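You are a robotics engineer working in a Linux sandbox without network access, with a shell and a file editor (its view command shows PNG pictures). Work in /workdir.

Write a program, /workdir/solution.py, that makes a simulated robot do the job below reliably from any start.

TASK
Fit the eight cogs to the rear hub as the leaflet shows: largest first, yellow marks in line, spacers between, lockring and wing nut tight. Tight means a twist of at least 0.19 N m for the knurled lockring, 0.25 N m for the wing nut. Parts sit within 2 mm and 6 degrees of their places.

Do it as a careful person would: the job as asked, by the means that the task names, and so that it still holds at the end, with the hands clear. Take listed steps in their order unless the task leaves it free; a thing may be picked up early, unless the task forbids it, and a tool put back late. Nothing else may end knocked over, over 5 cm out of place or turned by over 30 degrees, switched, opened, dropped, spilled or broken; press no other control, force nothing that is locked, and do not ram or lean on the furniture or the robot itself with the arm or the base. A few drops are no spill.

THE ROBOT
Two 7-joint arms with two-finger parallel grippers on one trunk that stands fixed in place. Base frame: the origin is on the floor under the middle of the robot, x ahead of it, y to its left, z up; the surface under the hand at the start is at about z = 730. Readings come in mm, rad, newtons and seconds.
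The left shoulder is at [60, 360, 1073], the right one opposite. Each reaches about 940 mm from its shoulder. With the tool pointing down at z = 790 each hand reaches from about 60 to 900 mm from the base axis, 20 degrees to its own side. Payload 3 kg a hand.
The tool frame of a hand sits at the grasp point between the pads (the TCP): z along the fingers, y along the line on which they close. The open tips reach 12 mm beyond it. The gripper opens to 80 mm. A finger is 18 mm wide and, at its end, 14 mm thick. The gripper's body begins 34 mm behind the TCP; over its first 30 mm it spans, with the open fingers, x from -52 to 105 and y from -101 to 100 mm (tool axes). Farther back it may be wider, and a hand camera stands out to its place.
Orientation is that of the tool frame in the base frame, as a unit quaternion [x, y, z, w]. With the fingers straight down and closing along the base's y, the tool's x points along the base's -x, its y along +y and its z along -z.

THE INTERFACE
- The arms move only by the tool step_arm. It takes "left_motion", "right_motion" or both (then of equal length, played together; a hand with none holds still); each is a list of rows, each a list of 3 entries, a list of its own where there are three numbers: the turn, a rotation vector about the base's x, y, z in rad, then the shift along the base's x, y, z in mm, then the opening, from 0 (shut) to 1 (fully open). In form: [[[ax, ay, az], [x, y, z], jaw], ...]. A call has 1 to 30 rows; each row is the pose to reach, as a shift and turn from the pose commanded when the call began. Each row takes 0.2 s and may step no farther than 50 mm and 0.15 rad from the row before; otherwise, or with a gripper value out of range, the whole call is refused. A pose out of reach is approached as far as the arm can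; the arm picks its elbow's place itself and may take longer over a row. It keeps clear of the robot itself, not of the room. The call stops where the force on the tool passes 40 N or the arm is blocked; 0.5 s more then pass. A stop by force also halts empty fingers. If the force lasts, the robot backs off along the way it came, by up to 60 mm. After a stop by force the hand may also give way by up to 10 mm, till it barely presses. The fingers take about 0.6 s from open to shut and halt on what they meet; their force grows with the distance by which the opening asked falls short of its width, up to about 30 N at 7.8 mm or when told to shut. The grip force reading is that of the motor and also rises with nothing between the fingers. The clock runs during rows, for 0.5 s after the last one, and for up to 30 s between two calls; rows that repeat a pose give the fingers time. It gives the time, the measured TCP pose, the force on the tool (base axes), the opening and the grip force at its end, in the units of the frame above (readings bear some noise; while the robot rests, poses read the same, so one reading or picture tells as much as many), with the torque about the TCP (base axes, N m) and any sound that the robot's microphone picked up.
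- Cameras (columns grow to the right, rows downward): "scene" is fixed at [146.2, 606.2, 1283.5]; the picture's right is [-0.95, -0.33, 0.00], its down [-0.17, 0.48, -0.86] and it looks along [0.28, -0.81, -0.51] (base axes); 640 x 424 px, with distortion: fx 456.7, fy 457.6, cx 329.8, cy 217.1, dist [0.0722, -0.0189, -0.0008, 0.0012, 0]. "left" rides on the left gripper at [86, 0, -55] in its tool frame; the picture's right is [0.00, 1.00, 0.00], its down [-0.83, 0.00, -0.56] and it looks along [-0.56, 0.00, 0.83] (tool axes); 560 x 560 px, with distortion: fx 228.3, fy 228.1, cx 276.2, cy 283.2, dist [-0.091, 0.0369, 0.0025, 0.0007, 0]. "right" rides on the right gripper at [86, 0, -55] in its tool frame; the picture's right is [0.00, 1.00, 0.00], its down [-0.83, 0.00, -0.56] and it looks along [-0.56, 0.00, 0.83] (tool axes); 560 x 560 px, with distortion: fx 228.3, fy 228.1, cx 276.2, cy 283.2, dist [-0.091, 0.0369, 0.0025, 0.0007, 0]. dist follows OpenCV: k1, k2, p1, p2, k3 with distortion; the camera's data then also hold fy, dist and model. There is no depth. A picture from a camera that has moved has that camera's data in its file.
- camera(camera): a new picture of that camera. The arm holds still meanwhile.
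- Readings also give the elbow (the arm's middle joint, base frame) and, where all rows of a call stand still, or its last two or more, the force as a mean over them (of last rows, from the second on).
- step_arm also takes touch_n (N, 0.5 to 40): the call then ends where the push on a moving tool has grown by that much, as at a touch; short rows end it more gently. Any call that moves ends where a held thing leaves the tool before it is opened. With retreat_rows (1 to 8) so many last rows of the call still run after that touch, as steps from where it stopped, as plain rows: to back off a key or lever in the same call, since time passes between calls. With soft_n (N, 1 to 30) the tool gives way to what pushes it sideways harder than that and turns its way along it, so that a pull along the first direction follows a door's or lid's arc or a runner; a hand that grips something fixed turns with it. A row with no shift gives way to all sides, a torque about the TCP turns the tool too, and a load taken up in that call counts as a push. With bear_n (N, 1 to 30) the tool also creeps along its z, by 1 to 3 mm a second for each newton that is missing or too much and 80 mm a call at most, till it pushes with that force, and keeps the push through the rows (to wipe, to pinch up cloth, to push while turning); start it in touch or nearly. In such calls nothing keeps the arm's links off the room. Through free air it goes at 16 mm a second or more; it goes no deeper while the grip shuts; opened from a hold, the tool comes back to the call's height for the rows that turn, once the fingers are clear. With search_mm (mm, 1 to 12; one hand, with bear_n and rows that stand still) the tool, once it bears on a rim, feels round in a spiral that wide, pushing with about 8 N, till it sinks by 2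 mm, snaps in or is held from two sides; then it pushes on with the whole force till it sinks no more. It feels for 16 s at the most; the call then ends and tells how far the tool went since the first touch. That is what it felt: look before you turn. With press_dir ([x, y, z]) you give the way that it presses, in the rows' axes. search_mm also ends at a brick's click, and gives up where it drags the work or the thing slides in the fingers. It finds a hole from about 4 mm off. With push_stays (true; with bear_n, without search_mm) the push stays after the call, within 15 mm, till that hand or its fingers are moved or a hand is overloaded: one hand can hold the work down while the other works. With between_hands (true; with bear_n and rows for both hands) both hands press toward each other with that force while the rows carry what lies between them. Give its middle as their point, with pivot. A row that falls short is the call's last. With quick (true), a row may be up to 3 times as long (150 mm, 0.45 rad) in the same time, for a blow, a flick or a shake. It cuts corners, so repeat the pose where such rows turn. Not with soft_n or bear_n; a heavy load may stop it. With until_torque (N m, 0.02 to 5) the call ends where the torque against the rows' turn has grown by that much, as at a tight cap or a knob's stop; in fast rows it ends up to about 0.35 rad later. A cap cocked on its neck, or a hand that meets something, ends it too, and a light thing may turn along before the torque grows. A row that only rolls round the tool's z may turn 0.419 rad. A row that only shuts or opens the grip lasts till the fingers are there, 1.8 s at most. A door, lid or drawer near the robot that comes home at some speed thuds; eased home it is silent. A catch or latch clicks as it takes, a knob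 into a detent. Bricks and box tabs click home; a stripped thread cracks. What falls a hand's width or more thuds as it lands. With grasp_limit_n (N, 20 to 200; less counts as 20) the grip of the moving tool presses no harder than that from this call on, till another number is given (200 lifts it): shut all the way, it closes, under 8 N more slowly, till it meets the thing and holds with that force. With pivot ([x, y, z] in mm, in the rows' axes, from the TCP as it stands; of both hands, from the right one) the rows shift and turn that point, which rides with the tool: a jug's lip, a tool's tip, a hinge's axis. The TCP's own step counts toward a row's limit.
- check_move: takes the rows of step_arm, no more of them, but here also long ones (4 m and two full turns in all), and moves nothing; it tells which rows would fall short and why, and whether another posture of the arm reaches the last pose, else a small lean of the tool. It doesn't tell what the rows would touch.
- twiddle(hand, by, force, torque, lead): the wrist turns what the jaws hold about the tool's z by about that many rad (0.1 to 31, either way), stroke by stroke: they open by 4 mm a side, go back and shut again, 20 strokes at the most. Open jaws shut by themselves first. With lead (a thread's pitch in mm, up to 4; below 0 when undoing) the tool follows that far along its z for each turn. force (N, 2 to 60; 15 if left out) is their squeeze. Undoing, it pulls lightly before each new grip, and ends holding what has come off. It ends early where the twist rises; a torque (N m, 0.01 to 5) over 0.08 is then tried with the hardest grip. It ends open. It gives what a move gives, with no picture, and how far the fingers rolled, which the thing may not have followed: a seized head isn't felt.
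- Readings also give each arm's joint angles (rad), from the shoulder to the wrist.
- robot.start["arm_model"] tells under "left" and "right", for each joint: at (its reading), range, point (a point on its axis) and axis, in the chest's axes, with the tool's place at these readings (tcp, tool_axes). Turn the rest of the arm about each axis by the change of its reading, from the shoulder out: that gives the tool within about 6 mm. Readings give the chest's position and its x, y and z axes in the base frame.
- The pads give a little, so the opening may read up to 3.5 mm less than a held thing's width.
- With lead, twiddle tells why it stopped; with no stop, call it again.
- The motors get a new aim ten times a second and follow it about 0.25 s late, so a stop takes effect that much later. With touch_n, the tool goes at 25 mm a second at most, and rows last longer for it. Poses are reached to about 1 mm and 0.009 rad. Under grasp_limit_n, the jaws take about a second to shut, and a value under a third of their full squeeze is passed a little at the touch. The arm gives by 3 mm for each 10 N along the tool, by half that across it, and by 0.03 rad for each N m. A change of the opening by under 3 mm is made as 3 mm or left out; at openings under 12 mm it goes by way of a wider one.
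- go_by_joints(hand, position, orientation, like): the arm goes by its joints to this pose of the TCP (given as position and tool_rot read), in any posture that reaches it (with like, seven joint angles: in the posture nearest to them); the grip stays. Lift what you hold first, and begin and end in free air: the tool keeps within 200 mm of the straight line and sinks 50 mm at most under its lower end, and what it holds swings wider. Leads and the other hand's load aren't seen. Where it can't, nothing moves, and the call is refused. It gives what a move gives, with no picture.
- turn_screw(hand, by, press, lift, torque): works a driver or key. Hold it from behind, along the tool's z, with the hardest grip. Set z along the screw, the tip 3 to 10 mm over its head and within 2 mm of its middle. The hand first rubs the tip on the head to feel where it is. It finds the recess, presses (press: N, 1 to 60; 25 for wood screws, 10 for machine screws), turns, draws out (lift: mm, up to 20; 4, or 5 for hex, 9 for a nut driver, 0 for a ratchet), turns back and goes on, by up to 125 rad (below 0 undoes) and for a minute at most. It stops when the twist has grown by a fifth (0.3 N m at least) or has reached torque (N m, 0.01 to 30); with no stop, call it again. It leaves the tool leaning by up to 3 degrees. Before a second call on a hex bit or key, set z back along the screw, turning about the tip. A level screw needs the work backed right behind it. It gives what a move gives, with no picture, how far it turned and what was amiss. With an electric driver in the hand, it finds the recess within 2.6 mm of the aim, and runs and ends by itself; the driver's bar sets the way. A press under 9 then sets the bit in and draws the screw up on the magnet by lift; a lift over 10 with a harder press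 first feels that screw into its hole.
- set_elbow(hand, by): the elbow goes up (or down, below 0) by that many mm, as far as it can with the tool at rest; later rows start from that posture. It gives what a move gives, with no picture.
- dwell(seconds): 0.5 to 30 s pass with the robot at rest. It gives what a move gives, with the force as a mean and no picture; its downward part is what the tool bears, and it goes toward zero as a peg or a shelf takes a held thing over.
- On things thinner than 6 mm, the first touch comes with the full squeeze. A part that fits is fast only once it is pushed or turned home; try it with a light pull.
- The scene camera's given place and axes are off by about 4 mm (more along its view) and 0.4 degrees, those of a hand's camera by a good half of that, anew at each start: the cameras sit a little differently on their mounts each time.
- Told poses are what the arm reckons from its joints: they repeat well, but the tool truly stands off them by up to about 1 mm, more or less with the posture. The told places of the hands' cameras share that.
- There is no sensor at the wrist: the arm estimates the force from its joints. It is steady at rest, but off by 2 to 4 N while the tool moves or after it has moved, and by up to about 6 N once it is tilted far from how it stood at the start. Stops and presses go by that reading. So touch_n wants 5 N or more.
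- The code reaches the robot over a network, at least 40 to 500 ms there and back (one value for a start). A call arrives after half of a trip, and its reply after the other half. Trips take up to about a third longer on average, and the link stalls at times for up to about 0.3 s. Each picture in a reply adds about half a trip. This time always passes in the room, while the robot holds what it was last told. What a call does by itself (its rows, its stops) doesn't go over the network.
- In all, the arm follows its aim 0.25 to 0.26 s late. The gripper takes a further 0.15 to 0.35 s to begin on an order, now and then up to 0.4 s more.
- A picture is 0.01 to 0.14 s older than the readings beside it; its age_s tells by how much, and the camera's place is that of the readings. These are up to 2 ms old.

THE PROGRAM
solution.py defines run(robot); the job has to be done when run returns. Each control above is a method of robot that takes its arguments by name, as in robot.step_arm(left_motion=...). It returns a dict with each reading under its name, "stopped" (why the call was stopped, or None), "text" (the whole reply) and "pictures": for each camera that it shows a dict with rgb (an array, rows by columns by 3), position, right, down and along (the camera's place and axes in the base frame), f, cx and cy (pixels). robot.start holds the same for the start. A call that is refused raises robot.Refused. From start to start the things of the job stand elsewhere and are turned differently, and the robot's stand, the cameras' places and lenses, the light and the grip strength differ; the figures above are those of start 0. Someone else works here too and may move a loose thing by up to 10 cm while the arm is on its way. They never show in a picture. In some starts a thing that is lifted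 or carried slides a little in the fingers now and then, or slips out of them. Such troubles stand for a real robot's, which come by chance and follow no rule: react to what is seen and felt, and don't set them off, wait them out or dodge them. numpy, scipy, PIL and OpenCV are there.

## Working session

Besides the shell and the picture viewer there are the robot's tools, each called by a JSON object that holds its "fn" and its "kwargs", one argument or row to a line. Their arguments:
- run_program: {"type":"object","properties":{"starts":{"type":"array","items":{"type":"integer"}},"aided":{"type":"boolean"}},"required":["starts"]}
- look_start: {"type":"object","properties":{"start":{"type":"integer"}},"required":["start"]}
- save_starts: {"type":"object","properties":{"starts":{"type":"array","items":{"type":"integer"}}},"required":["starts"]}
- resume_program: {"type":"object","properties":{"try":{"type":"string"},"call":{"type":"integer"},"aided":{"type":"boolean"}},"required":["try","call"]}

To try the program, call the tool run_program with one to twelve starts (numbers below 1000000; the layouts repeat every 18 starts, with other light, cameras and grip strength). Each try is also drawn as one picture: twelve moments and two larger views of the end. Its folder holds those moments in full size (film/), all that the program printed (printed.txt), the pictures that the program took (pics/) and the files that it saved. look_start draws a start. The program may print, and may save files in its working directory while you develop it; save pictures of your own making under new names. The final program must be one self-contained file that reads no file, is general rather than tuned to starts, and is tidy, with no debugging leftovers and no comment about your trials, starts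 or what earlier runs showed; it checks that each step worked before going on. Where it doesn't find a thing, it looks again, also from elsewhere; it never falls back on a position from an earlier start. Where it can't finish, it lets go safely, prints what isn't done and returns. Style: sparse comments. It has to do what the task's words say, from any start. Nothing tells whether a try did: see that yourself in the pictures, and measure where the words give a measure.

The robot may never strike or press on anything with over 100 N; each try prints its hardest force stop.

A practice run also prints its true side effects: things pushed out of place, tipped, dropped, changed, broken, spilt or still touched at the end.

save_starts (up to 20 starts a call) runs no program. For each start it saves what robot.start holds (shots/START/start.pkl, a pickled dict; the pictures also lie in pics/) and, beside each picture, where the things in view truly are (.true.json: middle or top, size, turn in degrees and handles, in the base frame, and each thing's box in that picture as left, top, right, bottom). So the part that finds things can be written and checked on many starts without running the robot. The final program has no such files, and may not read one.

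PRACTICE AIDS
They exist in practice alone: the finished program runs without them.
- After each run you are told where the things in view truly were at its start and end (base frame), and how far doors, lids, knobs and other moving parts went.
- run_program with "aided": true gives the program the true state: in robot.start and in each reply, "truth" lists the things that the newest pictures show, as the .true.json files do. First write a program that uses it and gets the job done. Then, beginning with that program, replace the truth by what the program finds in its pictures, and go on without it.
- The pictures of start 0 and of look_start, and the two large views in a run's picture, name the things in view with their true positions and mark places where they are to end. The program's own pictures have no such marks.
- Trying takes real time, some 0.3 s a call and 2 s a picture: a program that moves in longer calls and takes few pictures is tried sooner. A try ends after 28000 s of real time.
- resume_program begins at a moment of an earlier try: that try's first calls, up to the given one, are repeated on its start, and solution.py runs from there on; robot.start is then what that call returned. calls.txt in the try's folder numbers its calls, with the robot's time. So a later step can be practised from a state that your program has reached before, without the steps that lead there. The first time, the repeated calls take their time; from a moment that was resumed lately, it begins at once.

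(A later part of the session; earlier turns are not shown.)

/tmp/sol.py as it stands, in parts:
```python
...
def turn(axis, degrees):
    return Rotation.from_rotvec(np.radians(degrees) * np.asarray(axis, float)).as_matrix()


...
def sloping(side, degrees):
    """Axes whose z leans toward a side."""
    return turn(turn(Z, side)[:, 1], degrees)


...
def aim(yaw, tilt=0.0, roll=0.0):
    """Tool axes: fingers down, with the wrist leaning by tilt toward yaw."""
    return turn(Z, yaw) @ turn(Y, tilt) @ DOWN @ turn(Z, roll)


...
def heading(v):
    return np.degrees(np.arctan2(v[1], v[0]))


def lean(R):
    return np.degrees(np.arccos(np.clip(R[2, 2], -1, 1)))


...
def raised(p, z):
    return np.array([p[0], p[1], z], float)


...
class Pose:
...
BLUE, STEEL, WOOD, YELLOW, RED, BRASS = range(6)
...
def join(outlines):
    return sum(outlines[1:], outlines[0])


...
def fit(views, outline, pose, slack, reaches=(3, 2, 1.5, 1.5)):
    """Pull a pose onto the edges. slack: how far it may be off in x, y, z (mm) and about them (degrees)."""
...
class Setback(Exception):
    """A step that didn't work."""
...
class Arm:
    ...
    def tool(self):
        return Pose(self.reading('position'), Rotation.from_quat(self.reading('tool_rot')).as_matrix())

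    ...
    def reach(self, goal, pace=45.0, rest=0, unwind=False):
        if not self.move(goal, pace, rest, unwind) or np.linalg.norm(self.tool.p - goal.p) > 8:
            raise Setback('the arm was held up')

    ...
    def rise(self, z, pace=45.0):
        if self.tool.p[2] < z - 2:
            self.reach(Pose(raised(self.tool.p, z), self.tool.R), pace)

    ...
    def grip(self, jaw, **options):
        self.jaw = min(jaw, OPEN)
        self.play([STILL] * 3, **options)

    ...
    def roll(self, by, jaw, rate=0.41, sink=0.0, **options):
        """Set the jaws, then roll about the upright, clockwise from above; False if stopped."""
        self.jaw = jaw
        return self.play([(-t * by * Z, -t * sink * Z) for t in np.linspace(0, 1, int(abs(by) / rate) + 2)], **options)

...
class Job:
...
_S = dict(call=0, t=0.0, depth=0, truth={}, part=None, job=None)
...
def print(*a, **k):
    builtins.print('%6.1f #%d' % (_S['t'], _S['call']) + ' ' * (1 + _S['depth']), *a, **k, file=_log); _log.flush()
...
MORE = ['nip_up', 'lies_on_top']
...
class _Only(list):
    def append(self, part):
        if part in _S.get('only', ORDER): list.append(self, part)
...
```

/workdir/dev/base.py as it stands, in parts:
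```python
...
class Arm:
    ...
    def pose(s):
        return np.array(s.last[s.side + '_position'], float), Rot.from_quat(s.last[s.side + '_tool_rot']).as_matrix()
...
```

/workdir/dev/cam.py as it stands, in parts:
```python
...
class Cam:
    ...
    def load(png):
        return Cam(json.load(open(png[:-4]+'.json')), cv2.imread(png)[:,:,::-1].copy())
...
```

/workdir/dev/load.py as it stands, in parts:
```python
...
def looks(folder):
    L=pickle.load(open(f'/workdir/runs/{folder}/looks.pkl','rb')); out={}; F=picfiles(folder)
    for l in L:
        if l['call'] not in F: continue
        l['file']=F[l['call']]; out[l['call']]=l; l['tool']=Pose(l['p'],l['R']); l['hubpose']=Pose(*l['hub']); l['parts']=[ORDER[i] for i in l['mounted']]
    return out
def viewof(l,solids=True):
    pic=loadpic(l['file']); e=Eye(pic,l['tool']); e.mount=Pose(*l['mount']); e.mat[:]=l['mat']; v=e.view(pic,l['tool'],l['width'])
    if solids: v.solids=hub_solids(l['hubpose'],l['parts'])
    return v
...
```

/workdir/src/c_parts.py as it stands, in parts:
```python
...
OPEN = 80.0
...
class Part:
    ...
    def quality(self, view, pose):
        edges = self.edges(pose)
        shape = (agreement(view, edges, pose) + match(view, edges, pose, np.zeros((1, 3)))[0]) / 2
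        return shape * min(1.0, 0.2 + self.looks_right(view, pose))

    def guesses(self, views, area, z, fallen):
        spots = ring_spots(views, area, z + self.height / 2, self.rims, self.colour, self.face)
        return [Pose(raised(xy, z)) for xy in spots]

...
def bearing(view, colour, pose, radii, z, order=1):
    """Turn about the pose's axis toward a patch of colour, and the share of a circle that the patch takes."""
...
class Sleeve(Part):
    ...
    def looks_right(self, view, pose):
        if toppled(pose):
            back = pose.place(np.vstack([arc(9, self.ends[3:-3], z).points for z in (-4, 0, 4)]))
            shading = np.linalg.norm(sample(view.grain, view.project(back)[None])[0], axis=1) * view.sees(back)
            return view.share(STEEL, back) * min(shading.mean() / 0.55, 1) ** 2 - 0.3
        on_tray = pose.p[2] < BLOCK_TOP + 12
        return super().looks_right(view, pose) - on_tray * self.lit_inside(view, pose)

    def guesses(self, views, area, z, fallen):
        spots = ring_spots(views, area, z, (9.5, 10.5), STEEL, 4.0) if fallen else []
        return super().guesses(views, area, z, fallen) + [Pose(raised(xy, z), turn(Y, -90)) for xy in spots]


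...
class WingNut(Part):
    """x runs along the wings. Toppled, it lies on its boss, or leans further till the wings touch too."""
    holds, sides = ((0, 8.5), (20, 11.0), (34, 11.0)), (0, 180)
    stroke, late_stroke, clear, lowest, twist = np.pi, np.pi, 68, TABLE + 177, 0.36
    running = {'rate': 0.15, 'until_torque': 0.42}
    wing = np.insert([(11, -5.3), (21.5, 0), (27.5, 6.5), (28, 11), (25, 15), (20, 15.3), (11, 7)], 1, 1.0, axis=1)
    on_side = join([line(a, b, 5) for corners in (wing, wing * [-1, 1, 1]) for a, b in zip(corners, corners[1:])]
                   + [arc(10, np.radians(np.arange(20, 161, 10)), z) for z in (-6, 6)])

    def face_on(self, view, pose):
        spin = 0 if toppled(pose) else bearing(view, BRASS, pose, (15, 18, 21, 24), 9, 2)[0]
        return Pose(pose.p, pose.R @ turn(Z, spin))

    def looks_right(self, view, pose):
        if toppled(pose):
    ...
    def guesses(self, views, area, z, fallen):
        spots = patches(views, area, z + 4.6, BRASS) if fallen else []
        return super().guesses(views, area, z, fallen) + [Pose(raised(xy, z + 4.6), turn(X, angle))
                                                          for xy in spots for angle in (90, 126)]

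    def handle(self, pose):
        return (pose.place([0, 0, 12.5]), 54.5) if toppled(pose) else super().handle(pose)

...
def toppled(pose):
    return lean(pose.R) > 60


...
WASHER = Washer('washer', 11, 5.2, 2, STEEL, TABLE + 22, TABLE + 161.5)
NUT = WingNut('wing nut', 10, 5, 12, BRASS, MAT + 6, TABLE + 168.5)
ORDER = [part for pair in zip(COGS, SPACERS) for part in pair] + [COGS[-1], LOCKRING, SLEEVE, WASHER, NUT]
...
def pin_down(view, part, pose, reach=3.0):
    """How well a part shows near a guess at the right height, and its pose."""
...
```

View /tmp/o.png

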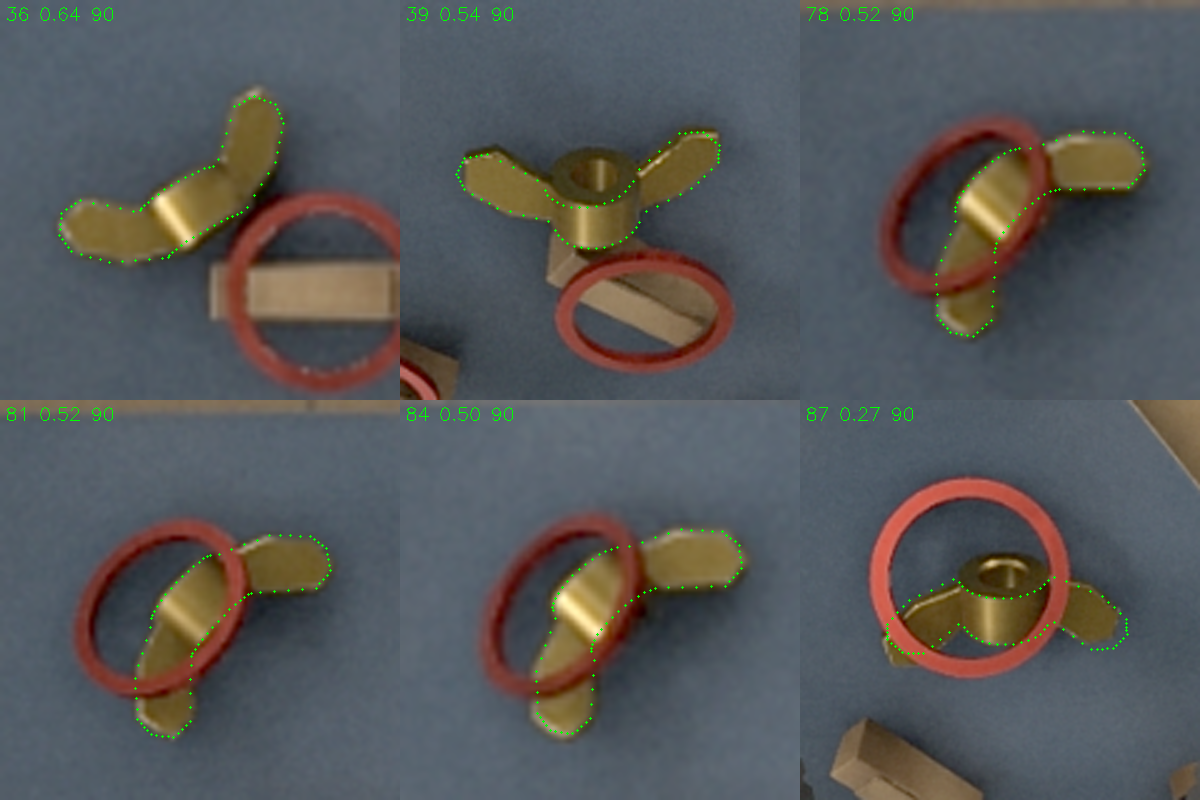

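```bash
cd /workdir; python3 - <<'E'
def sub(f,a,b,n=1):
    s=open(f).read(); assert s.count(a)==n,(f,a,s.count(a)); open(f,'w').write(s.replace(a,b))
c='src/c_parts.py'
sub(c,'''        return super().guesses(views, area, z, fallen) + [Pose(raised(xy, z + 4.6), turn(X, angle))
                                                          for xy in spots for angle in (90, 126)]
''','''        return super().guesses(views, area, z, fallen) + [Pose(raised(xy, z + 4.6), R) for xy in spots for R in self.lies]
''')
sub(c,'''    on_side = join(''','''    lies = [turn(X, 126)] + [turn(X, 90) @ turn(Z, roll) for roll in (-14, 0, 14)]
    on_side = join(''')
sub(c,'54.5) if','53.3) if')
sub(c,'''Toppled, it lies on its boss, or leans further till the wings touch too.''','''Toppled, it lies on both wing tips, or on its boss, on which it can roll.''')
E
cat > /tmp/a.py <<'E'
exec(open('/workdir/dev/load.py').read())
L=looks('038_start16')
for c,p in ((33,(481,-215,750)),(36,(481,-215,750)),(39,(481,-215,750)),(78,(432,-221,750)),(84,(432,-221,750)),(87,(432,-221,750))):
    v=viewof(L[c]); print(c,['%.2f %.1f %.1f %.0f'%(q,*pp.p[:2],pp.yaw) for q,pp in (pin_down(v,NUT,Pose([p[0],p[1],749.6],R),4) for R in NUT.lies)])
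E
python3 /tmp/a.py
cat > dev/plan_n.py <<'E'
MORE.append('tip_up')
def setup(n, robot):
    _S['limit'] = 520; _S['only'] = [NUT]; _S['n'] = 0
    rng = np.random.default_rng(n + 100 + SEED)
    def lu(self, arm, part, held):
        _S['n'] += 1
        print('UPRIGHT_IN_HAND', _S['n'] - 1)
        if _S['n'] > 3: raise TimeoutError
        start = arm.tool
        home = _S.setdefault('home', start.p + [15, 60, 0])
        arm.rise(rng.uniform(880, 945))
        arm.reach(Pose(raised(home, arm.tool.p[2]), sloping(rng.uniform(0, 360), rng.uniform(0, 15)) @ aim(-rng.uniform(-30, 90), 20)))
        arm.grip(OPEN); arm.grip(0)
        print('DROPPED'); raise Setback('dropped on purpose')
    Job.line_up = lu
    s0 = Job.search
    def search(self, parts):
        s0(self, parts)
        if NUT in parts and NUT not in self.places: print('LOST'); raise TimeoutError
    Job.search = search
SEED = 0
E
dev/mk dev/plan_n.py
```

```text
33 ['0.22 482.1 -212.6 172', '0.57 481.8 -216.1 -59', '0.56 483.3 -218.4 -57', '0.65 481.9 -216.4 -57']
36 ['0.40 479.1 -219.8 -59', '0.59 482.3 -216.8 -61', '0.64 482.3 -217.3 -59', '0.66 481.8 -216.5 -57']
39 ['0.26 486.9 -210.2 102', '0.32 480.0 -217.9 -38', '0.54 480.8 -217.4 -46', '0.64 480.4 -217.3 -57']
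78 ['0.22 427.5 -222.7 121', '0.56 431.7 -220.2 138', '0.52 431.5 -220.1 134', '0.46 431.2 -219.5 130']
84 ['0.27 428.0 -223.2 124', '0.54 431.8 -220.4 138', '0.50 431.3 -219.9 134', '0.35 430.3 -218.9 130']
87 ['0.22 431.8 -217.1 131', '0.14 427.2 -218.5 31', '0.27 430.6 -221.7 139', '0.29 430.8 -222.5 150']
1776 solution.py
```

```bash
cd /workdir; cat > /tmp/a.py <<'E'
exec(open('/workdir/dev/load.py').read())
def show(q,pp): return '%.2f (%.1f %.1f) d%.0f l%.0f r%.0f'%(q,*pp.p[:2],heading(pp.R[:,2]),lean(pp.R),np.degrees(np.arcsin(pp.R[2,0])))
for f,cs in (('038_start16',((33,(481,-215)),(36,(481,-215)),(39,(481,-215)),(84,(432,-221)),(87,(432,-221)))),('037_start106',[(c,(471,-333)) for c in (567,571,583,732)])):
  L=looks(f)
  for c,p in cs:
    v=viewof(L[c]); out=[]
    for R in (turn(X,90),turn(X,126)):
        q,pp=pin_down(v,NUT,Pose([p[0],p[1],749.6],R),4)
        pp=fit([v],NUT.on_side,pp,(3,3,0,6,6,6),(5,4,3,2,1.5,1.5)); out.append(show(NUT.quality(v,pp),pp))
    print(c,*out,sep=' | ')
E
python3 /tmp/a.py
```

```text
33 | 0.68 (481.9 -216.5) d-147 l90 r12 | 0.21 (481.5 -212.2) d80 l125 r-5
36 | 0.66 (481.9 -217.1) d-149 l88 r-3 | 0.44 (478.4 -219.4) d-145 l128 r4
39 | 0.59 (480.5 -217.4) d-141 l89 r6 | 0.19 (487.1 -208.4) d9 l128 r-2
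84 | 0.53 (431.5 -220.3) d45 l91 r-3 | 0.31 (427.6 -222.5) d34 l125 r-1
87 | 0.48 (430.8 -221.7) d48 l89 r-10 | 0.18 (431.6 -217.1) d41 l125 r-1
567 | 0.37 (468.2 -332.9) d-8 l93 r-6 | 0.67 (471.1 -332.5) d-8 l126 r-0
571 | 0.43 (466.5 -331.4) d-6 l89 r7 | 0.57 (470.4 -333.2) d-7 l128 r1
583 | 0.46 (473.1 -333.9) d-6 l91 r-1 | 0.61 (469.9 -332.0) d-7 l130 r2
732 | 0.22 (474.5 -335.0) d-22 l94 r-2 | 0.63 (470.9 -333.1) d-6 l126 r0
```

```bash
cd /workdir; python3 - <<'E'
def sub(f,a,b,n=1):
    s=open(f).read(); assert s.count(a)==n,(f,a,s.count(a)); open(f,'w').write(s.replace(a,b))
c='src/c_parts.py'
sub(c,'''        return super().guesses(views, area, z, fallen) + [Pose(raised(xy, z + 4.6), R) for xy in spots for R in self.lies]
''','''        lying = [Pose(raised(xy, z + 4.6), turn(X, angle)) for xy in spots for angle in (90, 126)]
        return super().guesses(views, area, z, fallen) + lying
''')
sub(c,'''    lies = [turn(X, 126)] + [turn(X, 90) @ turn(Z, roll) for roll in (-14, 0, 14)]
''','')
sub(c,'''        spin = 0 if toppled(pose) else bearing(view, BRASS, pose, (15, 18, 21, 24), 9, 2)[0]
        return Pose(pose.p, pose.R @ turn(Z, spin))
''','''        if toppled(pose):
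            return fit([view], self.on_side, pose, (3, 3, 0, 8, 8, 8), (5, 4, 3, 3, 2, 1.5, 1.5))
        return Pose(pose.p, pose.R @ turn(Z, bearing(view, BRASS, pose, (15, 18, 21, 24), 9, 2)[0]))
''')
E
dev/mk dev/plan_n.py
```

```text
1777 solution.py
```

{"fn": "run_program", "kwargs": {
  "starts": [0,1,3,4,5,7,9,14],
  "aided": true
}}

```text
start 0: the program ran to its end; ended at 242 s after 138 calls; force stops 1, the hardest at 40 N; side effects: wh nut is still touched; picture: runs/039_start0/film.png
truly, at the start (base frame, mm): twenty-one tooth cog middle [445.0, 50.0, 762.0], turned -80.0 degrees; cog spacer middle [550.0, -290.0, 756.0], turned -90.0 degrees; nineteen tooth cog middle [340.0, 145.0, 762.0], turned -115.0 degrees; cog spacer middle [550.0, -370.0, 756.0], turned -90.0 degrees; seventeen tooth cog middle [560.0, 50.0, 762.0], turned -60.0 degrees; cog spacer middle [550.0, -450.0, 756.0], turned -90.0 degrees; sixteen tooth cog middle [560.0, 155.0, 762.0], turned -105.0 degrees; cog spacer middle [475.0, -330.0, 756.0], turned -90.0 degrees; fifteen tooth cog middle [332.0, 35.0, 762.0], turned -90.0 degrees; cog spacer middle [475.0, -410.0, 756.0], turned -90.0 degrees; fourteen tooth cog middle [445.0, 160.0, 762.0], turned -70.0 degrees; cog spacer middle [475.0, -490.0, 756.0], turned -90.0 degrees; thirteen tooth cog middle [560.0, -45.0, 762.0], turned -125.0 degrees; cog spacer middle [400.0, -290.0, 756.0], turned -90.0 degrees; twelve tooth cog middle [445.0, -53.0, 762.0], turned -75.0 degrees; axle sleeve middle [309.0, -126.0, 748.0], turned 16.0 degrees
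truly, at the end (base frame, mm): twenty-one tooth cog middle [445.0, 50.0, 762.0], turned -80.0 degrees; nineteen tooth cog middle [340.0, 145.0, 762.0], turned -115.0 degrees; cog spacer middle [550.0, -370.0, 756.0], turned -90.0 degrees; seventeen tooth cog middle [560.0, 50.0, 762.0], turned -60.0 degrees; cog spacer middle [550.0, -450.0, 756.0], turned -90.0 degrees; sixteen tooth cog middle [560.0, 155.0, 762.0], turned -105.0 degrees; cog spacer middle [475.0, -330.0, 756.0], turned -90.0 degrees; fifteen tooth cog middle [332.0, 35.0, 762.0], turned -90.0 degrees; cog spacer middle [475.0, -410.0, 756.0], turned -90.0 degrees; fourteen tooth cog middle [445.0, 160.0, 762.0], turned -70.0 degrees; cog spacer middle [475.0, -490.0, 756.0], turned -90.0 degrees; thirteen tooth cog middle [560.0, -45.0, 762.0], turned -125.0 degrees; cog spacer middle [400.0, -290.0, 756.0], turned -90.0 degrees; twelve tooth cog middle [445.0, -53.0, 762.0], turned -75.0 degrees; axle sleeve middle [309.0, -126.0, 748.0], turned 16.0 degrees; axle washer middle [340.0, -225.0, 752.0], turned -90.0 degrees

start 1: the program ran to its end; ended at 224 s after 140 calls; force stops 0; side effects: none; picture: runs/039_start1/film.png
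truly, at the start (base frame, mm): twenty-one tooth cog middle [445.0, 150.0, 762.0], turned -80.0 degrees; cog spacer middle [550.0, -190.0, 756.0], turned -90.0 degrees; nineteen tooth cog middle [340.0, 245.0, 762.0], turned -115.0 degrees; cog spacer middle [550.0, -270.0, 756.0], turned -90.0 degrees; seventeen tooth cog middle [560.0, 150.0, 762.0], turned -60.0 degrees; cog spacer middle [550.0, -350.0, 756.0], turned -90.0 degrees; sixteen tooth cog middle [560.0, 255.0, 762.0], turned -105.0 degrees; cog spacer middle [475.0, -230.0, 756.0], turned -90.0 degrees; fifteen tooth cog middle [332.0, 135.0, 762.0], turned -90.0 degrees; cog spacer middle [475.0, -310.0, 756.0], turned -90.0 degrees; fourteen tooth cog middle [445.0, 260.0, 762.0], turned -70.0 degrees; cog spacer middle [475.0, -390.0, 756.0], turned -90.0 degrees; thirteen tooth cog middle [560.0, 55.0, 762.0], turned -125.0 degrees; cog spacer middle [400.0, -190.0, 756.0], turned -90.0 degrees; twelve tooth cog middle [445.0, 47.0, 762.0], turned -75.0 degrees; axle sleeve middle [371.0, 99.0, 748.0], turned 41.0 degrees
truly, at the end (base frame, mm): twenty-one tooth cog middle [445.0, 150.0, 762.0], turned -80.0 degrees; cog spacer middle [550.0, -190.0, 756.0], turned -90.0 degrees; nineteen tooth cog middle [340.0, 245.0, 762.0], turned -115.0 degrees; cog spacer middle [550.0, -270.0, 756.0], turned -90.0 degrees; seventeen tooth cog middle [560.0, 150.0, 762.0], turned -60.0 degrees; cog spacer middle [550.0, -350.0, 756.0], turned -90.0 degrees; sixteen tooth cog middle [560.0, 255.0, 762.0], turned -105.0 degrees; cog spacer middle [475.0, -230.0, 756.0], turned -90.0 degrees; fifteen tooth cog middle [332.0, 135.0, 762.0], turned -90.0 degrees; cog spacer middle [475.0, -310.0, 756.0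], turned -90.0 degrees; fourteen tooth cog middle [445.0, 260.0, 762.0], turned -70.0 degrees; cog spacer middle [475.0, -390.0, 756.0], turned -90.0 degrees; thirteen tooth cog middle [560.0, 55.0, 762.0], turned -125.0 degrees; cog spacer middle [400.0, -190.0, 756.0], turned -90.0 degrees; twelve tooth cog middle [445.0, 47.0, 762.0], turned -75.0 degrees; axle sleeve middle [371.0, 99.0, 748.0], turned 41.0 degrees

start 3: the program ran to its end; ended at 371 s after 192 calls; force stops 0; side effects: wh nut is still touched; picture: runs/039_start3/film.png
truly, at the start (base frame, mm): twenty-one tooth cog middle [495.0, 200.0, 762.0], turned -80.0 degrees; cog spacer middle [600.0, -140.0, 756.0], turned -90.0 degrees; nineteen tooth cog middle [390.0, 295.0, 762.0], turned -115.0 degrees; cog spacer middle [600.0, -220.0, 756.0], turned -90.0 degrees; seventeen tooth cog middle [610.0, 200.0, 762.0], turned -60.0 degrees; cog spacer middle [600.0, -300.0, 756.0], turned -90.0 degrees; sixteen tooth cog middle [610.0, 305.0, 762.0], turned -105.0 degrees; cog spacer middle [525.0, -180.0, 756.0], turned -90.0 degrees; fifteen tooth cog middle [382.0, 185.0, 762.0], turned -90.0 degrees; cog spacer middle [525.0, -260.0, 756.0], turned -90.0 degrees; fourteen tooth cog middle [495.0, 310.0, 762.0], turned -70.0 degrees; cog spacer middle [525.0, -340.0, 756.0], turned -90.0 degrees; thirteen tooth cog middle [610.0, 105.0, 762.0], turned -125.0 degrees; cog spacer middle [450.0, -140.0, 756.0], turned -90.0 degrees; twelve tooth cog middle [495.0, 97.0, 762.0], turned -75.0 degrees; axle sleeve middle [653.0, -27.0, 748.0], turned 110.0 degrees
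truly, at the end (base frame, mm): twenty-one tooth cog middle [495.0, 200.0, 762.0], turned -80.0 degrees; cog spacer middle [600.0, -140.0, 756.0], turned -90.0 degrees; nineteen tooth cog middle [390.0, 295.0, 762.0], turned -115.0 degrees; cog spacer middle [600.0, -220.0, 756.0], turned -90.0 degrees; seventeen tooth cog middle [610.0, 200.0, 762.0], turned -60.0 degrees; cog spacer middle [600.0, -300.0, 756.0], turned -90.0 degrees; sixteen tooth cog middle [610.0, 305.0, 762.0], turned -105.0 degrees; cog spacer middle [525.0, -180.0, 756.0], turned -90.0 degrees; fifteen tooth cog middle [382.0, 185.0, 762.0], turned -90.0 degrees; cog spacer middle [517.0, -264.0, 755.0], turned -94.0 degrees; fourteen tooth cog middle [495.0, 310.0, 762.0], turned -70.0 degrees; cog spacer middle [525.0, -340.0, 756.0], turned -90.0 degrees; thirteen tooth cog middle [610.0, 105.0, 762.0], turned -125.0 degrees; cog spacer middle [450.0, -140.0, 756.0], turned -90.0 degrees; twelve tooth cog middle [495.0, 97.0, 762.0], turned -75.0 degrees; axle sleeve middle [653.0, -27.0, 748.0], turned 110.0 degrees

start 4: the program ran to its end; ended at 307 s after 200 calls; force stops 0; side effects: none; picture: runs/039_start4/film.png
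truly, at the start (base frame, mm): twenty-one tooth cog middle [445.0, 150.0, 762.0], turned -80.0 degrees; cog spacer middle [550.0, -190.0, 756.0], turned -90.0 degrees; nineteen tooth cog middle [340.0, 245.0, 762.0], turned -115.0 degrees; cog spacer middle [550.0, -270.0, 756.0], turned -90.0 degrees; seventeen tooth cog middle [560.0, 150.0, 762.0], turned -60.0 degrees; cog spacer middle [550.0, -350.0, 756.0], turned -90.0 degrees; sixteen tooth cog middle [560.0, 255.0, 762.0], turned -105.0 degrees; cog spacer middle [475.0, -230.0, 756.0], turned -90.0 degrees; fifteen tooth cog middle [332.0, 135.0, 762.0], turned -90.0 degrees; cog spacer middle [475.0, -310.0, 756.0], turned -90.0 degrees; fourteen tooth cog middle [445.0, 260.0, 762.0], turned -70.0 degrees; cog spacer middle [475.0, -390.0, 756.0], turned -90.0 degrees; thirteen tooth cog middle [560.0, 55.0, 762.0], turned -125.0 degrees; cog spacer middle [400.0, -190.0, 756.0], turned -90.0 degrees; twelve tooth cog middle [445.0, 47.0, 762.0], turned -75.0 degrees; axle sleeve middle [265.0, -247.0, 739.0], turned 88.0 degrees
truly, at the end (base frame, mm): twenty-one tooth cog middle [445.0, 150.0, 762.0], turned -80.0 degrees; cog spacer middle [550.0, -190.0, 756.0], turned -90.0 degrees; nineteen tooth cog middle [340.0, 245.0, 762.0], turned -115.0 degrees; cog spacer middle [550.0, -270.0, 756.0], turned -90.0 degrees; seventeen tooth cog middle [560.0, 150.0, 762.0], turned -60.0 degrees; cog spacer middle [550.0, -350.0, 756.0], turned -90.0 degrees; sixteen tooth cog middle [560.0, 255.0, 762.0], turned -105.0 degrees; cog spacer middle [475.0, -230.0, 756.0], turned -90.0 degrees; fifteen tooth cog middle [332.0, 135.0, 762.0], turned -90.0 degrees; cog spacer middle [475.0, -310.0,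 756.0], turned -90.0 degrees; fourteen tooth cog middle [445.0, 260.0, 762.0], turned -70.0 degrees; cog spacer middle [475.0, -390.0, 756.0], turned -90.0 degrees; thirteen tooth cog middle [560.0, 55.0, 762.0], turned -125.0 degrees; cog spacer middle [400.0, -190.0, 756.0], turned -90.0 degrees; twelve tooth cog middle [445.0, 47.0, 762.0], turned -75.0 degrees; axle sleeve middle [265.0, -247.0, 739.0], turned 88.0 degrees

start 5: the program ran to its end; ended at 301 s after 205 calls; force stops 0; side effects: none; picture: runs/039_start5/film.png
truly, at the start (base frame, mm): twenty-one tooth cog middle [445.0, 50.0, 762.0], turned -80.0 degrees; cog spacer middle [550.0, -290.0, 756.0], turned -90.0 degrees; nineteen tooth cog middle [340.0, 145.0, 762.0], turned -115.0 degrees; cog spacer middle [550.0, -370.0, 756.0], turned -90.0 degrees; seventeen tooth cog middle [560.0, 50.0, 762.0], turned -60.0 degrees; cog spacer middle [550.0, -450.0, 756.0], turned -90.0 degrees; sixteen tooth cog middle [560.0, 155.0, 762.0], turned -105.0 degrees; cog spacer middle [475.0, -330.0, 756.0], turned -90.0 degrees; fifteen tooth cog middle [332.0, 35.0, 762.0], turned -90.0 degrees; cog spacer middle [475.0, -410.0, 756.0], turned -90.0 degrees; fourteen tooth cog middle [445.0, 160.0, 762.0], turned -70.0 degrees; cog spacer middle [475.0, -490.0, 756.0], turned -90.0 degrees; thirteen tooth cog middle [560.0, -45.0, 762.0], turned -125.0 degrees; cog spacer middle [400.0, -290.0, 756.0], turned -90.0 degrees; twelve tooth cog middle [445.0, -53.0, 762.0], turned -75.0 degrees; axle sleeve middle [578.0, -242.0, 748.0], turned 41.0 degrees
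truly, at the end (base frame, mm): twenty-one tooth cog middle [445.0, 50.0, 762.0], turned -80.0 degrees; cog spacer middle [550.0, -290.0, 756.0], turned -90.0 degrees; nineteen tooth cog middle [340.0, 145.0, 762.0], turned -115.0 degrees; cog spacer middle [550.0, -370.0, 756.0], turned -90.0 degrees; seventeen tooth cog middle [560.0, 50.0, 762.0], turned -60.0 degrees; cog spacer middle [550.0, -450.0, 756.0], turned -90.0 degrees; sixteen tooth cog middle [560.0, 155.0, 762.0], turned -105.0 degrees; cog spacer middle [475.0, -330.0, 756.0], turned -90.0 degrees; fifteen tooth cog middle [332.0, 35.0, 762.0], turned -90.0 degrees; cog spacer middle [475.0, -410.0, 756.0], turned -90.0 degrees; fourteen tooth cog middle [445.0, 160.0, 762.0], turned -70.0 degrees; cog spacer middle [475.0, -490.0, 756.0], turned -90.0 degrees; thirteen tooth cog middle [560.0, -45.0, 762.0], turned -125.0 degrees; cog spacer middle [400.0, -290.0, 756.0], turned -90.0 degrees; twelve tooth cog middle [445.0, -53.0, 762.0], turned -75.0 degrees; axle sleeve middle [578.0, -242.0, 748.0], turned 41.0 degrees

start 7: the program ran to its end; ended at 309 s after 179 calls; force stops 0; side effects: none; picture: runs/039_start7/film.png
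truly, at the start (base frame, mm): twenty-one tooth cog middle [545.0, 200.0, 762.0], turned -80.0 degrees; cog spacer middle [650.0, -140.0, 756.0], turned -90.0 degrees; nineteen tooth cog middle [440.0, 295.0, 762.0], turned -115.0 degrees; cog spacer middle [650.0, -220.0, 756.0], turned -90.0 degrees; seventeen tooth cog middle [660.0, 200.0, 762.0], turned -60.0 degrees; cog spacer middle [650.0, -300.0, 756.0], turned -90.0 degrees; sixteen tooth cog middle [660.0, 305.0, 762.0], turned -105.0 degrees; cog spacer middle [575.0, -180.0, 756.0], turned -90.0 degrees; fifteen tooth cog middle [432.0, 185.0, 762.0], turned -90.0 degrees; cog spacer middle [575.0, -260.0, 756.0], turned -90.0 degrees; fourteen tooth cog middle [545.0, 310.0, 762.0], turned -70.0 degrees; cog spacer middle [575.0, -340.0, 756.0], turned -90.0 degrees; thirteen tooth cog middle [660.0, 105.0, 762.0], turned -125.0 degrees; cog spacer middle [500.0, -140.0, 756.0], turned -90.0 degrees; twelve tooth cog middle [545.0, 97.0, 762.0], turned -75.0 degrees; axle sleeve middle [658.0, -40.0, 748.0], turned -79.0 degrees
truly, at the end (base frame, mm): twenty-one tooth cog middle [545.0, 200.0, 762.0], turned -80.0 degrees; cog spacer middle [650.0, -140.0, 756.0], turned -90.0 degrees; nineteen tooth cog middle [440.0, 295.0, 762.0], turned -115.0 degrees; cog spacer middle [650.0, -220.0, 756.0], turned -90.0 degrees; seventeen tooth cog middle [660.0, 200.0, 762.0], turned -60.0 degrees; cog spacer middle [650.0, -300.0, 756.0], turned -90.0 degrees; sixteen tooth cog middle [660.0, 305.0, 762.0], turned -105.0 degrees; cog spacer middle [575.0, -180.0, 756.0], turned -90.0 degrees; fifteen tooth cog middle [432.0, 185.0, 762.0], turned -90.0 degrees; cog spacer middle [575.0, -260.0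, 756.0], turned -90.0 degrees; fourteen tooth cog middle [545.0, 310.0, 762.0], turned -70.0 degrees; cog spacer middle [575.0, -340.0, 756.0], turned -90.0 degrees; thirteen tooth cog middle [660.0, 105.0, 762.0], turned -125.0 degrees; cog spacer middle [500.0, -140.0, 756.0], turned -90.0 degrees; twelve tooth cog middle [545.0, 97.0, 762.0], turned -75.0 degrees; axle sleeve middle [658.0, -40.0, 748.0], turned -79.0 degrees

start 9: the program ran to its end; ended at 452 s after 244 calls; force stops 1, the hardest at 40 N; side effects: none; picture: runs/039_start9/film.png
truly, at the start (base frame, mm): twenty-one tooth cog middle [445.0, 150.0, 762.0], turned -80.0 degrees; cog spacer middle [550.0, -190.0, 756.0], turned -90.0 degrees; nineteen tooth cog middle [340.0, 245.0, 762.0], turned -115.0 degrees; cog spacer middle [550.0, -270.0, 756.0], turned -90.0 degrees; seventeen tooth cog middle [560.0, 150.0, 762.0], turned -60.0 degrees; cog spacer middle [550.0, -350.0, 756.0], turned -90.0 degrees; sixteen tooth cog middle [560.0, 255.0, 762.0], turned -105.0 degrees; cog spacer middle [475.0, -230.0, 756.0], turned -90.0 degrees; fifteen tooth cog middle [332.0, 135.0, 762.0], turned -90.0 degrees; cog spacer middle [475.0, -310.0, 756.0], turned -90.0 degrees; fourteen tooth cog middle [445.0, 260.0, 762.0], turned -70.0 degrees; cog spacer middle [475.0, -390.0, 756.0], turned -90.0 degrees; thirteen tooth cog middle [560.0, 55.0, 762.0], turned -125.0 degrees; cog spacer middle [400.0, -190.0, 756.0], turned -90.0 degrees; twelve tooth cog middle [445.0, 47.0, 762.0], turned -75.0 degrees; axle sleeve middle [318.0, -201.0, 748.0], turned 1.0 degrees
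truly, at the end (base frame, mm): twenty-one tooth cog middle [445.0, 150.0, 762.0], turned -80.0 degrees; cog spacer middle [550.0, -190.0, 756.0], turned -90.0 degrees; nineteen tooth cog middle [340.0, 245.0, 762.0], turned -115.0 degrees; cog spacer middle [550.0, -270.0, 756.0], turned -90.0 degrees; seventeen tooth cog middle [560.0, 150.0, 762.0], turned -60.0 degrees; cog spacer middle [550.0, -350.0, 756.0], turned -90.0 degrees; sixteen tooth cog middle [560.0, 255.0, 762.0], turned -105.0 degrees; cog spacer middle [475.0, -230.0, 756.0], turned -90.0 degrees; fifteen tooth cog middle [332.0, 135.0, 762.0], turned -90.0 degrees; cog spacer middle [475.0, -310.0, 756.0], turned -90.0 degrees; fourteen tooth cog middle [445.0, 260.0, 762.0], turned -70.0 degrees; cog spacer middle [475.0, -390.0, 756.0], turned -90.0 degrees; thirteen tooth cog middle [560.0, 55.0, 762.0], turned -125.0 degrees; cog spacer middle [400.0, -190.0, 756.0], turned -90.0 degrees; twelve tooth cog middle [445.0, 47.0, 762.0], turned -75.0 degrees; axle sleeve middle [317.0, -201.0, 748.0], turned 0.0 degrees

start 14: the program ran to its end; ended at 361 s after 196 calls; force stops 0; side effects: none; picture: runs/039_start14/film.png
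truly, at the start (base frame, mm): twenty-one tooth cog middle [445.0, 200.0, 762.0], turned -80.0 degrees; cog spacer middle [550.0, -140.0, 756.0], turned -90.0 degrees; nineteen tooth cog middle [340.0, 295.0, 762.0], turned -115.0 degrees; cog spacer middle [550.0, -220.0, 756.0], turned -90.0 degrees; seventeen tooth cog middle [560.0, 200.0, 762.0], turned -60.0 degrees; cog spacer middle [550.0, -300.0, 756.0], turned -90.0 degrees; sixteen tooth cog middle [560.0, 305.0, 762.0], turned -105.0 degrees; cog spacer middle [475.0, -180.0, 756.0], turned -90.0 degrees; fifteen tooth cog middle [332.0, 185.0, 762.0], turned -90.0 degrees; cog spacer middle [475.0, -260.0, 756.0], turned -90.0 degrees; fourteen tooth cog middle [445.0, 310.0, 762.0], turned -70.0 degrees; cog spacer middle [475.0, -340.0, 756.0], turned -90.0 degrees; thirteen tooth cog middle [560.0, 105.0, 762.0], turned -125.0 degrees; cog spacer middle [400.0, -140.0, 756.0], turned -90.0 degrees; twelve tooth cog middle [445.0, 97.0, 762.0], turned -75.0 degrees; axle sleeve middle [376.0, 255.0, 748.0], turned 104.0 degrees
truly, at the end (base frame, mm): twenty-one tooth cog middle [445.0, 200.0, 762.0], turned -80.0 degrees; cog spacer middle [550.0, -140.0, 756.0], turned -90.0 degrees; nineteen tooth cog middle [340.0, 295.0, 762.0], turned -115.0 degrees; cog spacer middle [550.0, -220.0, 756.0], turned -90.0 degrees; seventeen tooth cog middle [560.0, 200.0, 762.0], turned -60.0 degrees; cog spacer middle [550.0, -300.0, 756.0], turned -90.0 degrees; sixteen tooth cog middle [560.0, 305.0, 762.0], turned -105.0 degrees; cog spacer middle [475.0, -180.0, 756.0], turned -90.0 degrees; fifteen tooth cog middle [332.0, 185.0, 762.0], turned -90.0 degrees; cog spacer middle [475.0, -260.0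, 756.0], turned -90.0 degrees; fourteen tooth cog middle [445.0, 310.0, 762.0], turned -70.0 degrees; cog spacer middle [475.0, -340.0, 756.0], turned -90.0 degrees; thirteen tooth cog middle [560.0, 105.0, 762.0], turned -125.0 degrees; cog spacer middle [400.0, -140.0, 756.0], turned -90.0 degrees; twelve tooth cog middle [445.0, 97.0, 762.0], turned -75.0 degrees; axle sleeve middle [376.0, 255.0, 748.0], turned 104.0 degrees
```

```bash
cd /workdir; for d in runs/039*; do echo "== $d"; grep -E "pin |DROP|UPRIGHT|LOST|! mount|> tip_up|take_stock None cpu \S+ w|Error|limit\]|passed its" $d/log.txt | sed -E 's/ +/ /g; s/true \[\]//; s/wing nut //; s/< take_stock None cpu \S+/seen/' | grep -v "on purpose" | cut -c1-110 | head -32; done
```

```text
== runs/039_start0
 33.2 #17 pin 0.75 P(322.6 -435.4 745.0 y-56.5 l0.0) 
 41.2 #21 UPRIGHT_IN_HAND 0
 50.2 #25 DROPPED
 62.4 #36 seen wit:0.77(338 -375 745)
 68.7 #40 pin 0.74 P(338.5 -375.0 745.0 y-33.1 l0.0) 
 76.6 #44 UPRIGHT_IN_HAND 1
 84.5 #48 DROPPED
 97.9 #59 seen wit:0.77(336 -365 745)
 105.7 #63 pin 0.73 P(336.7 -366.0 745.0 y-82.9 l0.0) 
 113.5 #67 UPRIGHT_IN_HAND 2
 122.0 #71 DROPPED
 133.9 #82 seen wit:0.67(347 -419 750)
 141.1 #86 pin 0.62 P(347.3 -417.7 749.6 y53.8 l88.4) 
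 141.1 #86 > tip_up Grip(right 357.4 -425.1 751.5 y-36.0 t0.0 ((0, 0.0), 0))
 166.0 #95 . r step 4 363.7 -377.6 751.6 y-179.7 t0.2 w 53.7 g 29.3 F [-1.2, 0.8, -0.4] Tz -0.24 q 2.2 -0.4 -2
 168.8 #97 ! mount the arm was held up
 188.4 #109 seen wit:0.66(374 -378 750)
 195.9 #113 pin 0.76 P(374.5 -377.6 749.6 y-93.6 l92.2) 
 195.9 #113 > tip_up Grip(right 362.0 -376.7 751.5 y-4.0 t0.0 ((0, 0.0), 0))
 226.0 #130 seen wit:0.77(377 -377 745)
 234.5 #134 pin 0.73 P(376.5 -377.7 745.0 y76.8 l0.0) 
 242.3 #138 UPRIGHT_IN_HAND 3
== runs/039_start1
 38.0 #18 pin 0.01 P(343.4 -330.4 745.0 y-89.2 l0.0) 
 38.0 #18 seen wit:0.83(313 -399 745)
 44.0 #22 pin 0.50 P(313.1 -399.0 745.0 y92.0 l0.0) 
 49.5 #26 pin 0.84 P(313.3 -399.4 745.0 y90.3 l0.0) 
 57.9 #30 UPRIGHT_IN_HAND 0
 68.1 #34 DROPPED
 81.8 #45 seen wit:0.73(367 -394 745)
 89.0 #49 pin 0.35 P(368.7 -397.2 745.0 y-61.4 l0.0) 
 89.0 #49 seen wit:0.53(370 -402 745)
 91.8 #51 pin 0.45 P(370.7 -402.4 745.0 y-65.0 l0.0) 
 100.1 #55 UPRIGHT_IN_HAND 1
 108.2 #59 DROPPED
 121.2 #70 seen wit:0.43(284 -319 736)
 128.4 #74 pin 0.23 P(287.6 -322.1 736.0 y-29.3 l0.0) 
 223.0 #140 LOST
== runs/039_start14
 35.7 #18 pin 0.79 P(340.5 -284.5 745.0 y90.5 l0.0) 
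 43.3 #22 UPRIGHT_IN_HAND 0
 53.6 #26 DROPPED
 67.3 #37 seen wit:0.67(310 -223 750)
 73.6 #41 pin 0.67 P(309.4 -223.5 749.6 y-115.1 l86.1) 
 73.6 #41 > tip_up Grip(right 298.2 -218.1 753.1 y-25.6 t2.0 ((0, 0.0), 0))
 102.4 #58 seen wit:0.83(352 -230 745)
 109.4 #62 pin 0.63 P(351.5 -231.2 745.0 y-81.9 l0.0) 
 117.0 #66 UPRIGHT_IN_HAND 1
 124.9 #70 DROPPED
 138.0 #81 seen wit:0.63(410 -208 750)
 145.4 #85 pin 0.26 P(410.7 -208.2 749.6 y72.1 l126.8) 
 145.4 #85 seen wit:0.59(410 -208 745)
 154.2 #89 pin 0.29 P(412.2 -209.0 745.0 y67.0 l0.0) 
 154.2 #89 seen wit:0.67(410 -207 750)
 161.4 #93 pin 0.23 P(410.4 -208.3 749.6 y71.5 l126.8) 
 161.4 #93 seen wit:0.54(410 -208 745)
 169.0 #97 pin 0.27 P(412.0 -208.7 745.0 y68.0 l0.0) 
 169.0 #97 seen wit:0.66(410 -207 750)
 176.3 #101 pin 0.23 P(410.4 -208.5 749.6 y71.7 l126.5) 
 176.3 #101 seen wit:0.57(410 -208 745)
 183.9 #105 pin 0.28 P(412.1 -208.7 745.0 y67.5 l0.0) 
 183.9 #105 seen wit:0.64(410 -207 750)
 183.9 #105 ! mount it was not where it seemed to be
 196.6 #112 pin 0.23 P(410.2 -208.3 749.6 y71.8 l126.6) 
 196.6 #112 seen wit:0.58(410 -208 745)
 204.3 #116 pin 0.30 P(411.8 -208.5 745.0 y67.5 l0.0) 
 204.3 #116 seen wit:0.64(410 -207 750)
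 211.7 #120 pin 0.16 P(410.7 -208.5 749.6 y71.6 l126.6) 
 211.7 #120 seen wit:0.59(410 -208 745)
 219.7 #124 pin 0.31 P(412.0 -208.5 745.0 y67.5 l0.0) 
 219.7 #124 seen wit:0.66(410 -207 750)
== runs/039_start3
 41.5 #18 pin 0.82 P(390.2 -285.2 745.0 y-90.5 l0.0) 
 50.5 #22 UPRIGHT_IN_HAND 0
 58.4 #26 DROPPED
 75.0 #37 seen wit:0.77(405 -225 745)
 83.5 #41 pin 0.76 P(405.6 -225.7 745.0 y-72.4 l0.0) 
 92.5 #45 UPRIGHT_IN_HAND 1
 100.7 #49 DROPPED
 116.1 #60 seen wit:0.57(352 -224 750)
 123.8 #64 pin 0.66 P(351.2 -223.5 749.6 y-114.0 l90.0) 
 123.8 #64 > tip_up Grip(right 339.8 -218.4 751.5 y-24.0 t0.0 ((0, 0.0), 0))
 158.0 #81 seen wit:0.74(400 -230 745)
 166.6 #85 pin 0.80 P(400.9 -231.1 745.0 y-77.0 l0.0) 
 175.7 #89 UPRIGHT_IN_HAND 2
 185.2 #93 DROPPED
 212.6 #112 seen wit:0.51(458 -235 750)
 221.0 #116 pin 0.69 P(458.1 -234.8 749.6 y10.4 l86.7) 
 221.0 #116 > tip_up Grip(right 460.2 -247.1 751.5 y-80.4 t0.0 ((0, 0.0), 0))
 311.4 #164 seen wit:0.69(475 -231 750)
 319.5 #167 pin 0.78 P(474.3 -230.7 749.6 y-88.1 l90.8) 
 319.5 #167 > tip_up Grip(right 461.8 -231.2 751.5 y2.1 t0.0 ((0, 0.0), 0))
 353.3 #184 seen wit:0.73(426 -231 745)
 361.8 #188 pin 0.81 P(425.9 -232.0 745.0 y-79.4 l0.0) 
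 371.0 #192 UPRIGHT_IN_HAND 3
== runs/039_start4
 101.9 #65 pin 0.61 P(358.4 -349.2 745.0 y73.1 l0.0) 
 109.9 #69 UPRIGHT_IN_HAND 0
 120.8 #73 DROPPED
 133.2 #84 seen wit:0.64(369 -267 750)
 141.1 #88 pin 0.51 P(368.8 -267.4 749.6 y173.1 l89.1) 
 141.1 #88 > tip_up Grip(right 370.2 -254.9 751.5 y83.2 t0.0 ((0, 0.0), 0))
 153.3 #93 ! mount it slipped out of the fingers
 166.3 #104 seen wit:0.63(410 -295 750)
 172.1 #108 pin 0.45 P(407.0 -295.4 749.6 y83.5 l128.6) 
 172.1 #108 > tip_up Grip(right 416.7 -296.3 751.5 y-5.6 t0.0 ((0, 0.0), 0))
 181.1 #112 ! mount the fingers did not close on it
 195.0 #120 pin 0.19 P(410.5 -296.8 749.6 y81.3 l126.8) 
 195.0 #120 seen wit:0.47(410 -296 745)
 205.3 #125 pin 0.28 P(412.2 -297.9 745.0 y77.7 l0.0) 
 205.3 #125 seen wit:0.63(410 -295 750)
 214.3 #130 pin 0.27 P(409.8 -296.5 749.6 y81.8 l127.4) 
 306.4 #200 LOST
== runs/039_start5
 32.5 #17 pin 0.80 P(339.5 -435.5 745.0 y-90.2 l0.0) 
 39.6 #21 UPRIGHT_IN_HAND 0
 47.4 #25 DROPPED
 59.0 #36 seen wit:0.81(354 -375 745)
 65.0 #40 pin 0.75 P(353.5 -375.0 745.0 y-34.3 l0.0) 
 72.4 #44 UPRIGHT_IN_HAND 1
 79.2 #48 DROPPED
 90.5 #59 seen wit:0.53(324 -395 750)
 96.2 #63 pin 0.68 P(323.1 -394.5 749.6 y-87.1 l93.4) 
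 96.2 #63 > tip_up Grip(right 310.6 -395.3 754.0 y3.7 t8.1 ((0, 0.0), 0))
 123.0 #80 seen wit:0.76(354 -405 745)
 129.6 #84 pin 0.80 P(353.3 -404.9 745.0 y-73.4 l0.0) 
 136.7 #88 UPRIGHT_IN_HAND 2
 143.3 #92 DROPPED
 154.8 #103 seen wit:0.61(348 -433 750)
 161.5 #107 pin 0.17 P(348.7 -433.4 749.6 y41.6 l126.8) 
 161.5 #107 seen wit:0.48(348 -432 745)
 168.6 #111 pin 0.22 P(349.6 -435.2 745.0 y35.5 l0.0) 
 168.6 #111 seen wit:0.55(348 -432 750)
 176.1 #115 pin 0.49 P(346.1 -431.0 749.6 y42.3 l130.4) 
 176.1 #115 > tip_up Grip(right 352.7 -437.9 751.5 y-46.4 t0.0 ((0, 0.0), 0))
 184.6 #119 ! mount the fingers did not close on it
 200.6 #127 pin 0.64 P(347.1 -432.0 749.6 y41.2 l130.4) 
 200.6 #127 > tip_up Grip(right 353.3 -439.2 751.5 y131.1 t0.0 ((0, 0.0), 0))
 209.4 #131 ! mount the fingers did not close on it
 223.9 #139 pin 0.14 P(349.5 -433.3 749.6 y39.1 l129.7) 
 301.1 #205 LOST
== runs/039_start7
 34.4 #18 pin 0.80 P(440.1 -285.3 745.0 y-89.4 l0.0) 
 41.9 #22 UPRIGHT_IN_HAND 0
 50.1 #26 DROPPED
 62.1 #37 seen wit:0.70(499 -215 750)
 69.1 #41 pin 0.71 P(498.2 -214.7 749.6 y58.8 l86.7) 
 69.1 #41 > tip_up Grip(right 508.8 -221.3 751.5 y-32.0 t0.0 ((0, 0.0), 0))
 107.8 #60 seen wit:0.62(500 -230 750)
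 114.1 #64 pin 0.70 P(499.6 -229.5 749.6 y-88.7 l89.4) 
 114.1 #64 > tip_up Grip(right 487.1 -229.8 751.5 y1.2 t0.0 ((0, 0.0), 0))
 141.4 #81 seen wit:0.79(451 -230 745)
 148.6 #85 pin 0.80 P(451.9 -230.3 745.0 y-76.5 l0.0) 
 156.2 #89 UPRIGHT_IN_HAND 1
 162.7 #93 DROPPED
 175.5 #104 seen wit:0.77(432 -224 745)
 181.3 #108 pin 0.74 P(432.7 -223.0 745.0 y0.7 l0.0) 
 188.7 #112 UPRIGHT_IN_HAND 2
 196.7 #116 DROPPED
 207.4 #127 seen wit:0.61(466 -244 750)
 213.5 #131 pin 0.50 P(464.3 -243.7 749.6 y55.6 l128.8) 
 213.5 #131 > tip_up Grip(right 472.5 -249.0 751.5 y-33.1 t0.0 ((0, 0.0), 0))
 222.4 #135 ! mount the fingers did not close on it
 236.7 #143 pin 0.37 P(466.8 -245.7 749.6 y51.5 l129.3) 
 236.7 #143 seen wit:0.42(468 -246 745)
 246.6 #148 pin 0.34 P(468.8 -247.0 745.0 y57.7 l0.0) 
 246.6 #148 seen wit:0.63(466 -245 750)
 258.9 #153 pin 0.63 P(465.5 -244.6 749.6 y53.9 l131.4) 
 258.9 #153 > tip_up Grip(right 473.2 -250.1 751.5 y144.3 t0.0 ((0, 0.0), 0))
 268.2 #157 ! mount the fingers did not close on it
 281.6 #165 pin 0.52 P(466.1 -245.5 749.6 y55.1 l135.5) 
 281.6 #165 > tip_up Grip(left 473.5 -250.2 751.5 y-32.6 t0.0 ((0, 0.0), 0))
 290.9 #169 ! mount the fingers did not close on it
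== runs/039_start9
 38.5 #18 pin 0.79 P(325.8 -329.0 745.0 y-88.7 l0.0) 
 46.7 #22 UPRIGHT_IN_HAND 0
 57.6 #26 DROPPED
 70.7 #37 seen wit:0.66(325 -231 750)
 78.3 #41 pin 0.60 P(325.6 -230.4 749.6 y-128.1 l114.6) 
 78.3 #41 > tip_up Grip(right 317.0 -223.0 751.5 y-41.1 t0.0 ((0, 0.0), 0))
 88.2 #45 ! mount the fingers did not close on it
 104.2 #53 pin 0.63 P(325.8 -230.5 749.6 y-127.7 l114.1) 
 104.2 #53 > tip_up Grip(left 317.2 -223.1 751.5 y-40.8 t0.0 ((0, 0.0), 0))
 114.0 #57 ! mount the fingers did not close on it
 132.8 #66 pin 0.36 P(322.3 -228.7 749.6 y-128.3 l111.8) 
 132.8 #66 seen wit:0.70(327 -233 750)
 136.1 #68 pin 0.69 P(327.3 -233.3 749.6 y-131.6 l86.6) 
 136.1 #68 > tip_up Grip(right 317.9 -225.1 751.5 y139.1 t0.0 ((0, 0.0), 0))
 156.6 #76 . r step 5 338.1 -258.1 751.4 y-180.0 t0.2 w 54.3 g 22.6 F [-0.7, -0.5, -0.5] Tz 0.02 q 0.3 0.3 0.3
 184.4 #94 seen wit:0.65(349 -261 750)
 191.8 #98 pin 0.78 P(349.6 -259.0 749.6 y-89.9 l92.5) 
 191.8 #98 > tip_up Grip(right 337.1 -258.9 751.5 y-0.4 t0.0 ((0, 0.0), 0))
 224.9 #115 seen wit:0.79(353 -258 745)
 234.2 #119 pin 0.79 P(353.0 -257.4 745.0 y77.7 l0.0) 
 242.6 #123 UPRIGHT_IN_HAND 1
 251.8 #127 DROPPED
 266.2 #138 seen wit:0.62(327 -291 750)
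 274.9 #142 pin 0.70 P(327.4 -288.8 749.6 y-15.2 l128.6) 
 274.9 #142 > tip_up Grip(right 324.8 -298.2 753.1 y74.5 t2.0 ((0, 0.0), 0))
 284.9 #146 ! mount the fingers did not close on it
 300.2 #154 pin 0.15 P(326.7 -291.2 749.6 y-16.6 l126.7) 
 300.2 #154 seen wit:0.55(327 -290 745)
 311.7 #159 pin 0.24 P(326.4 -292.7 745.0 y-23.1 l0.0) 
 311.7 #159 seen wit:0.65(327 -290 750)
 322.9 #164 pin 0.18 P(326.9 -291.4 749.6 y-15.9 l127.4) 
 322.9 #164 seen wit:0.47(327 -290 745)
```

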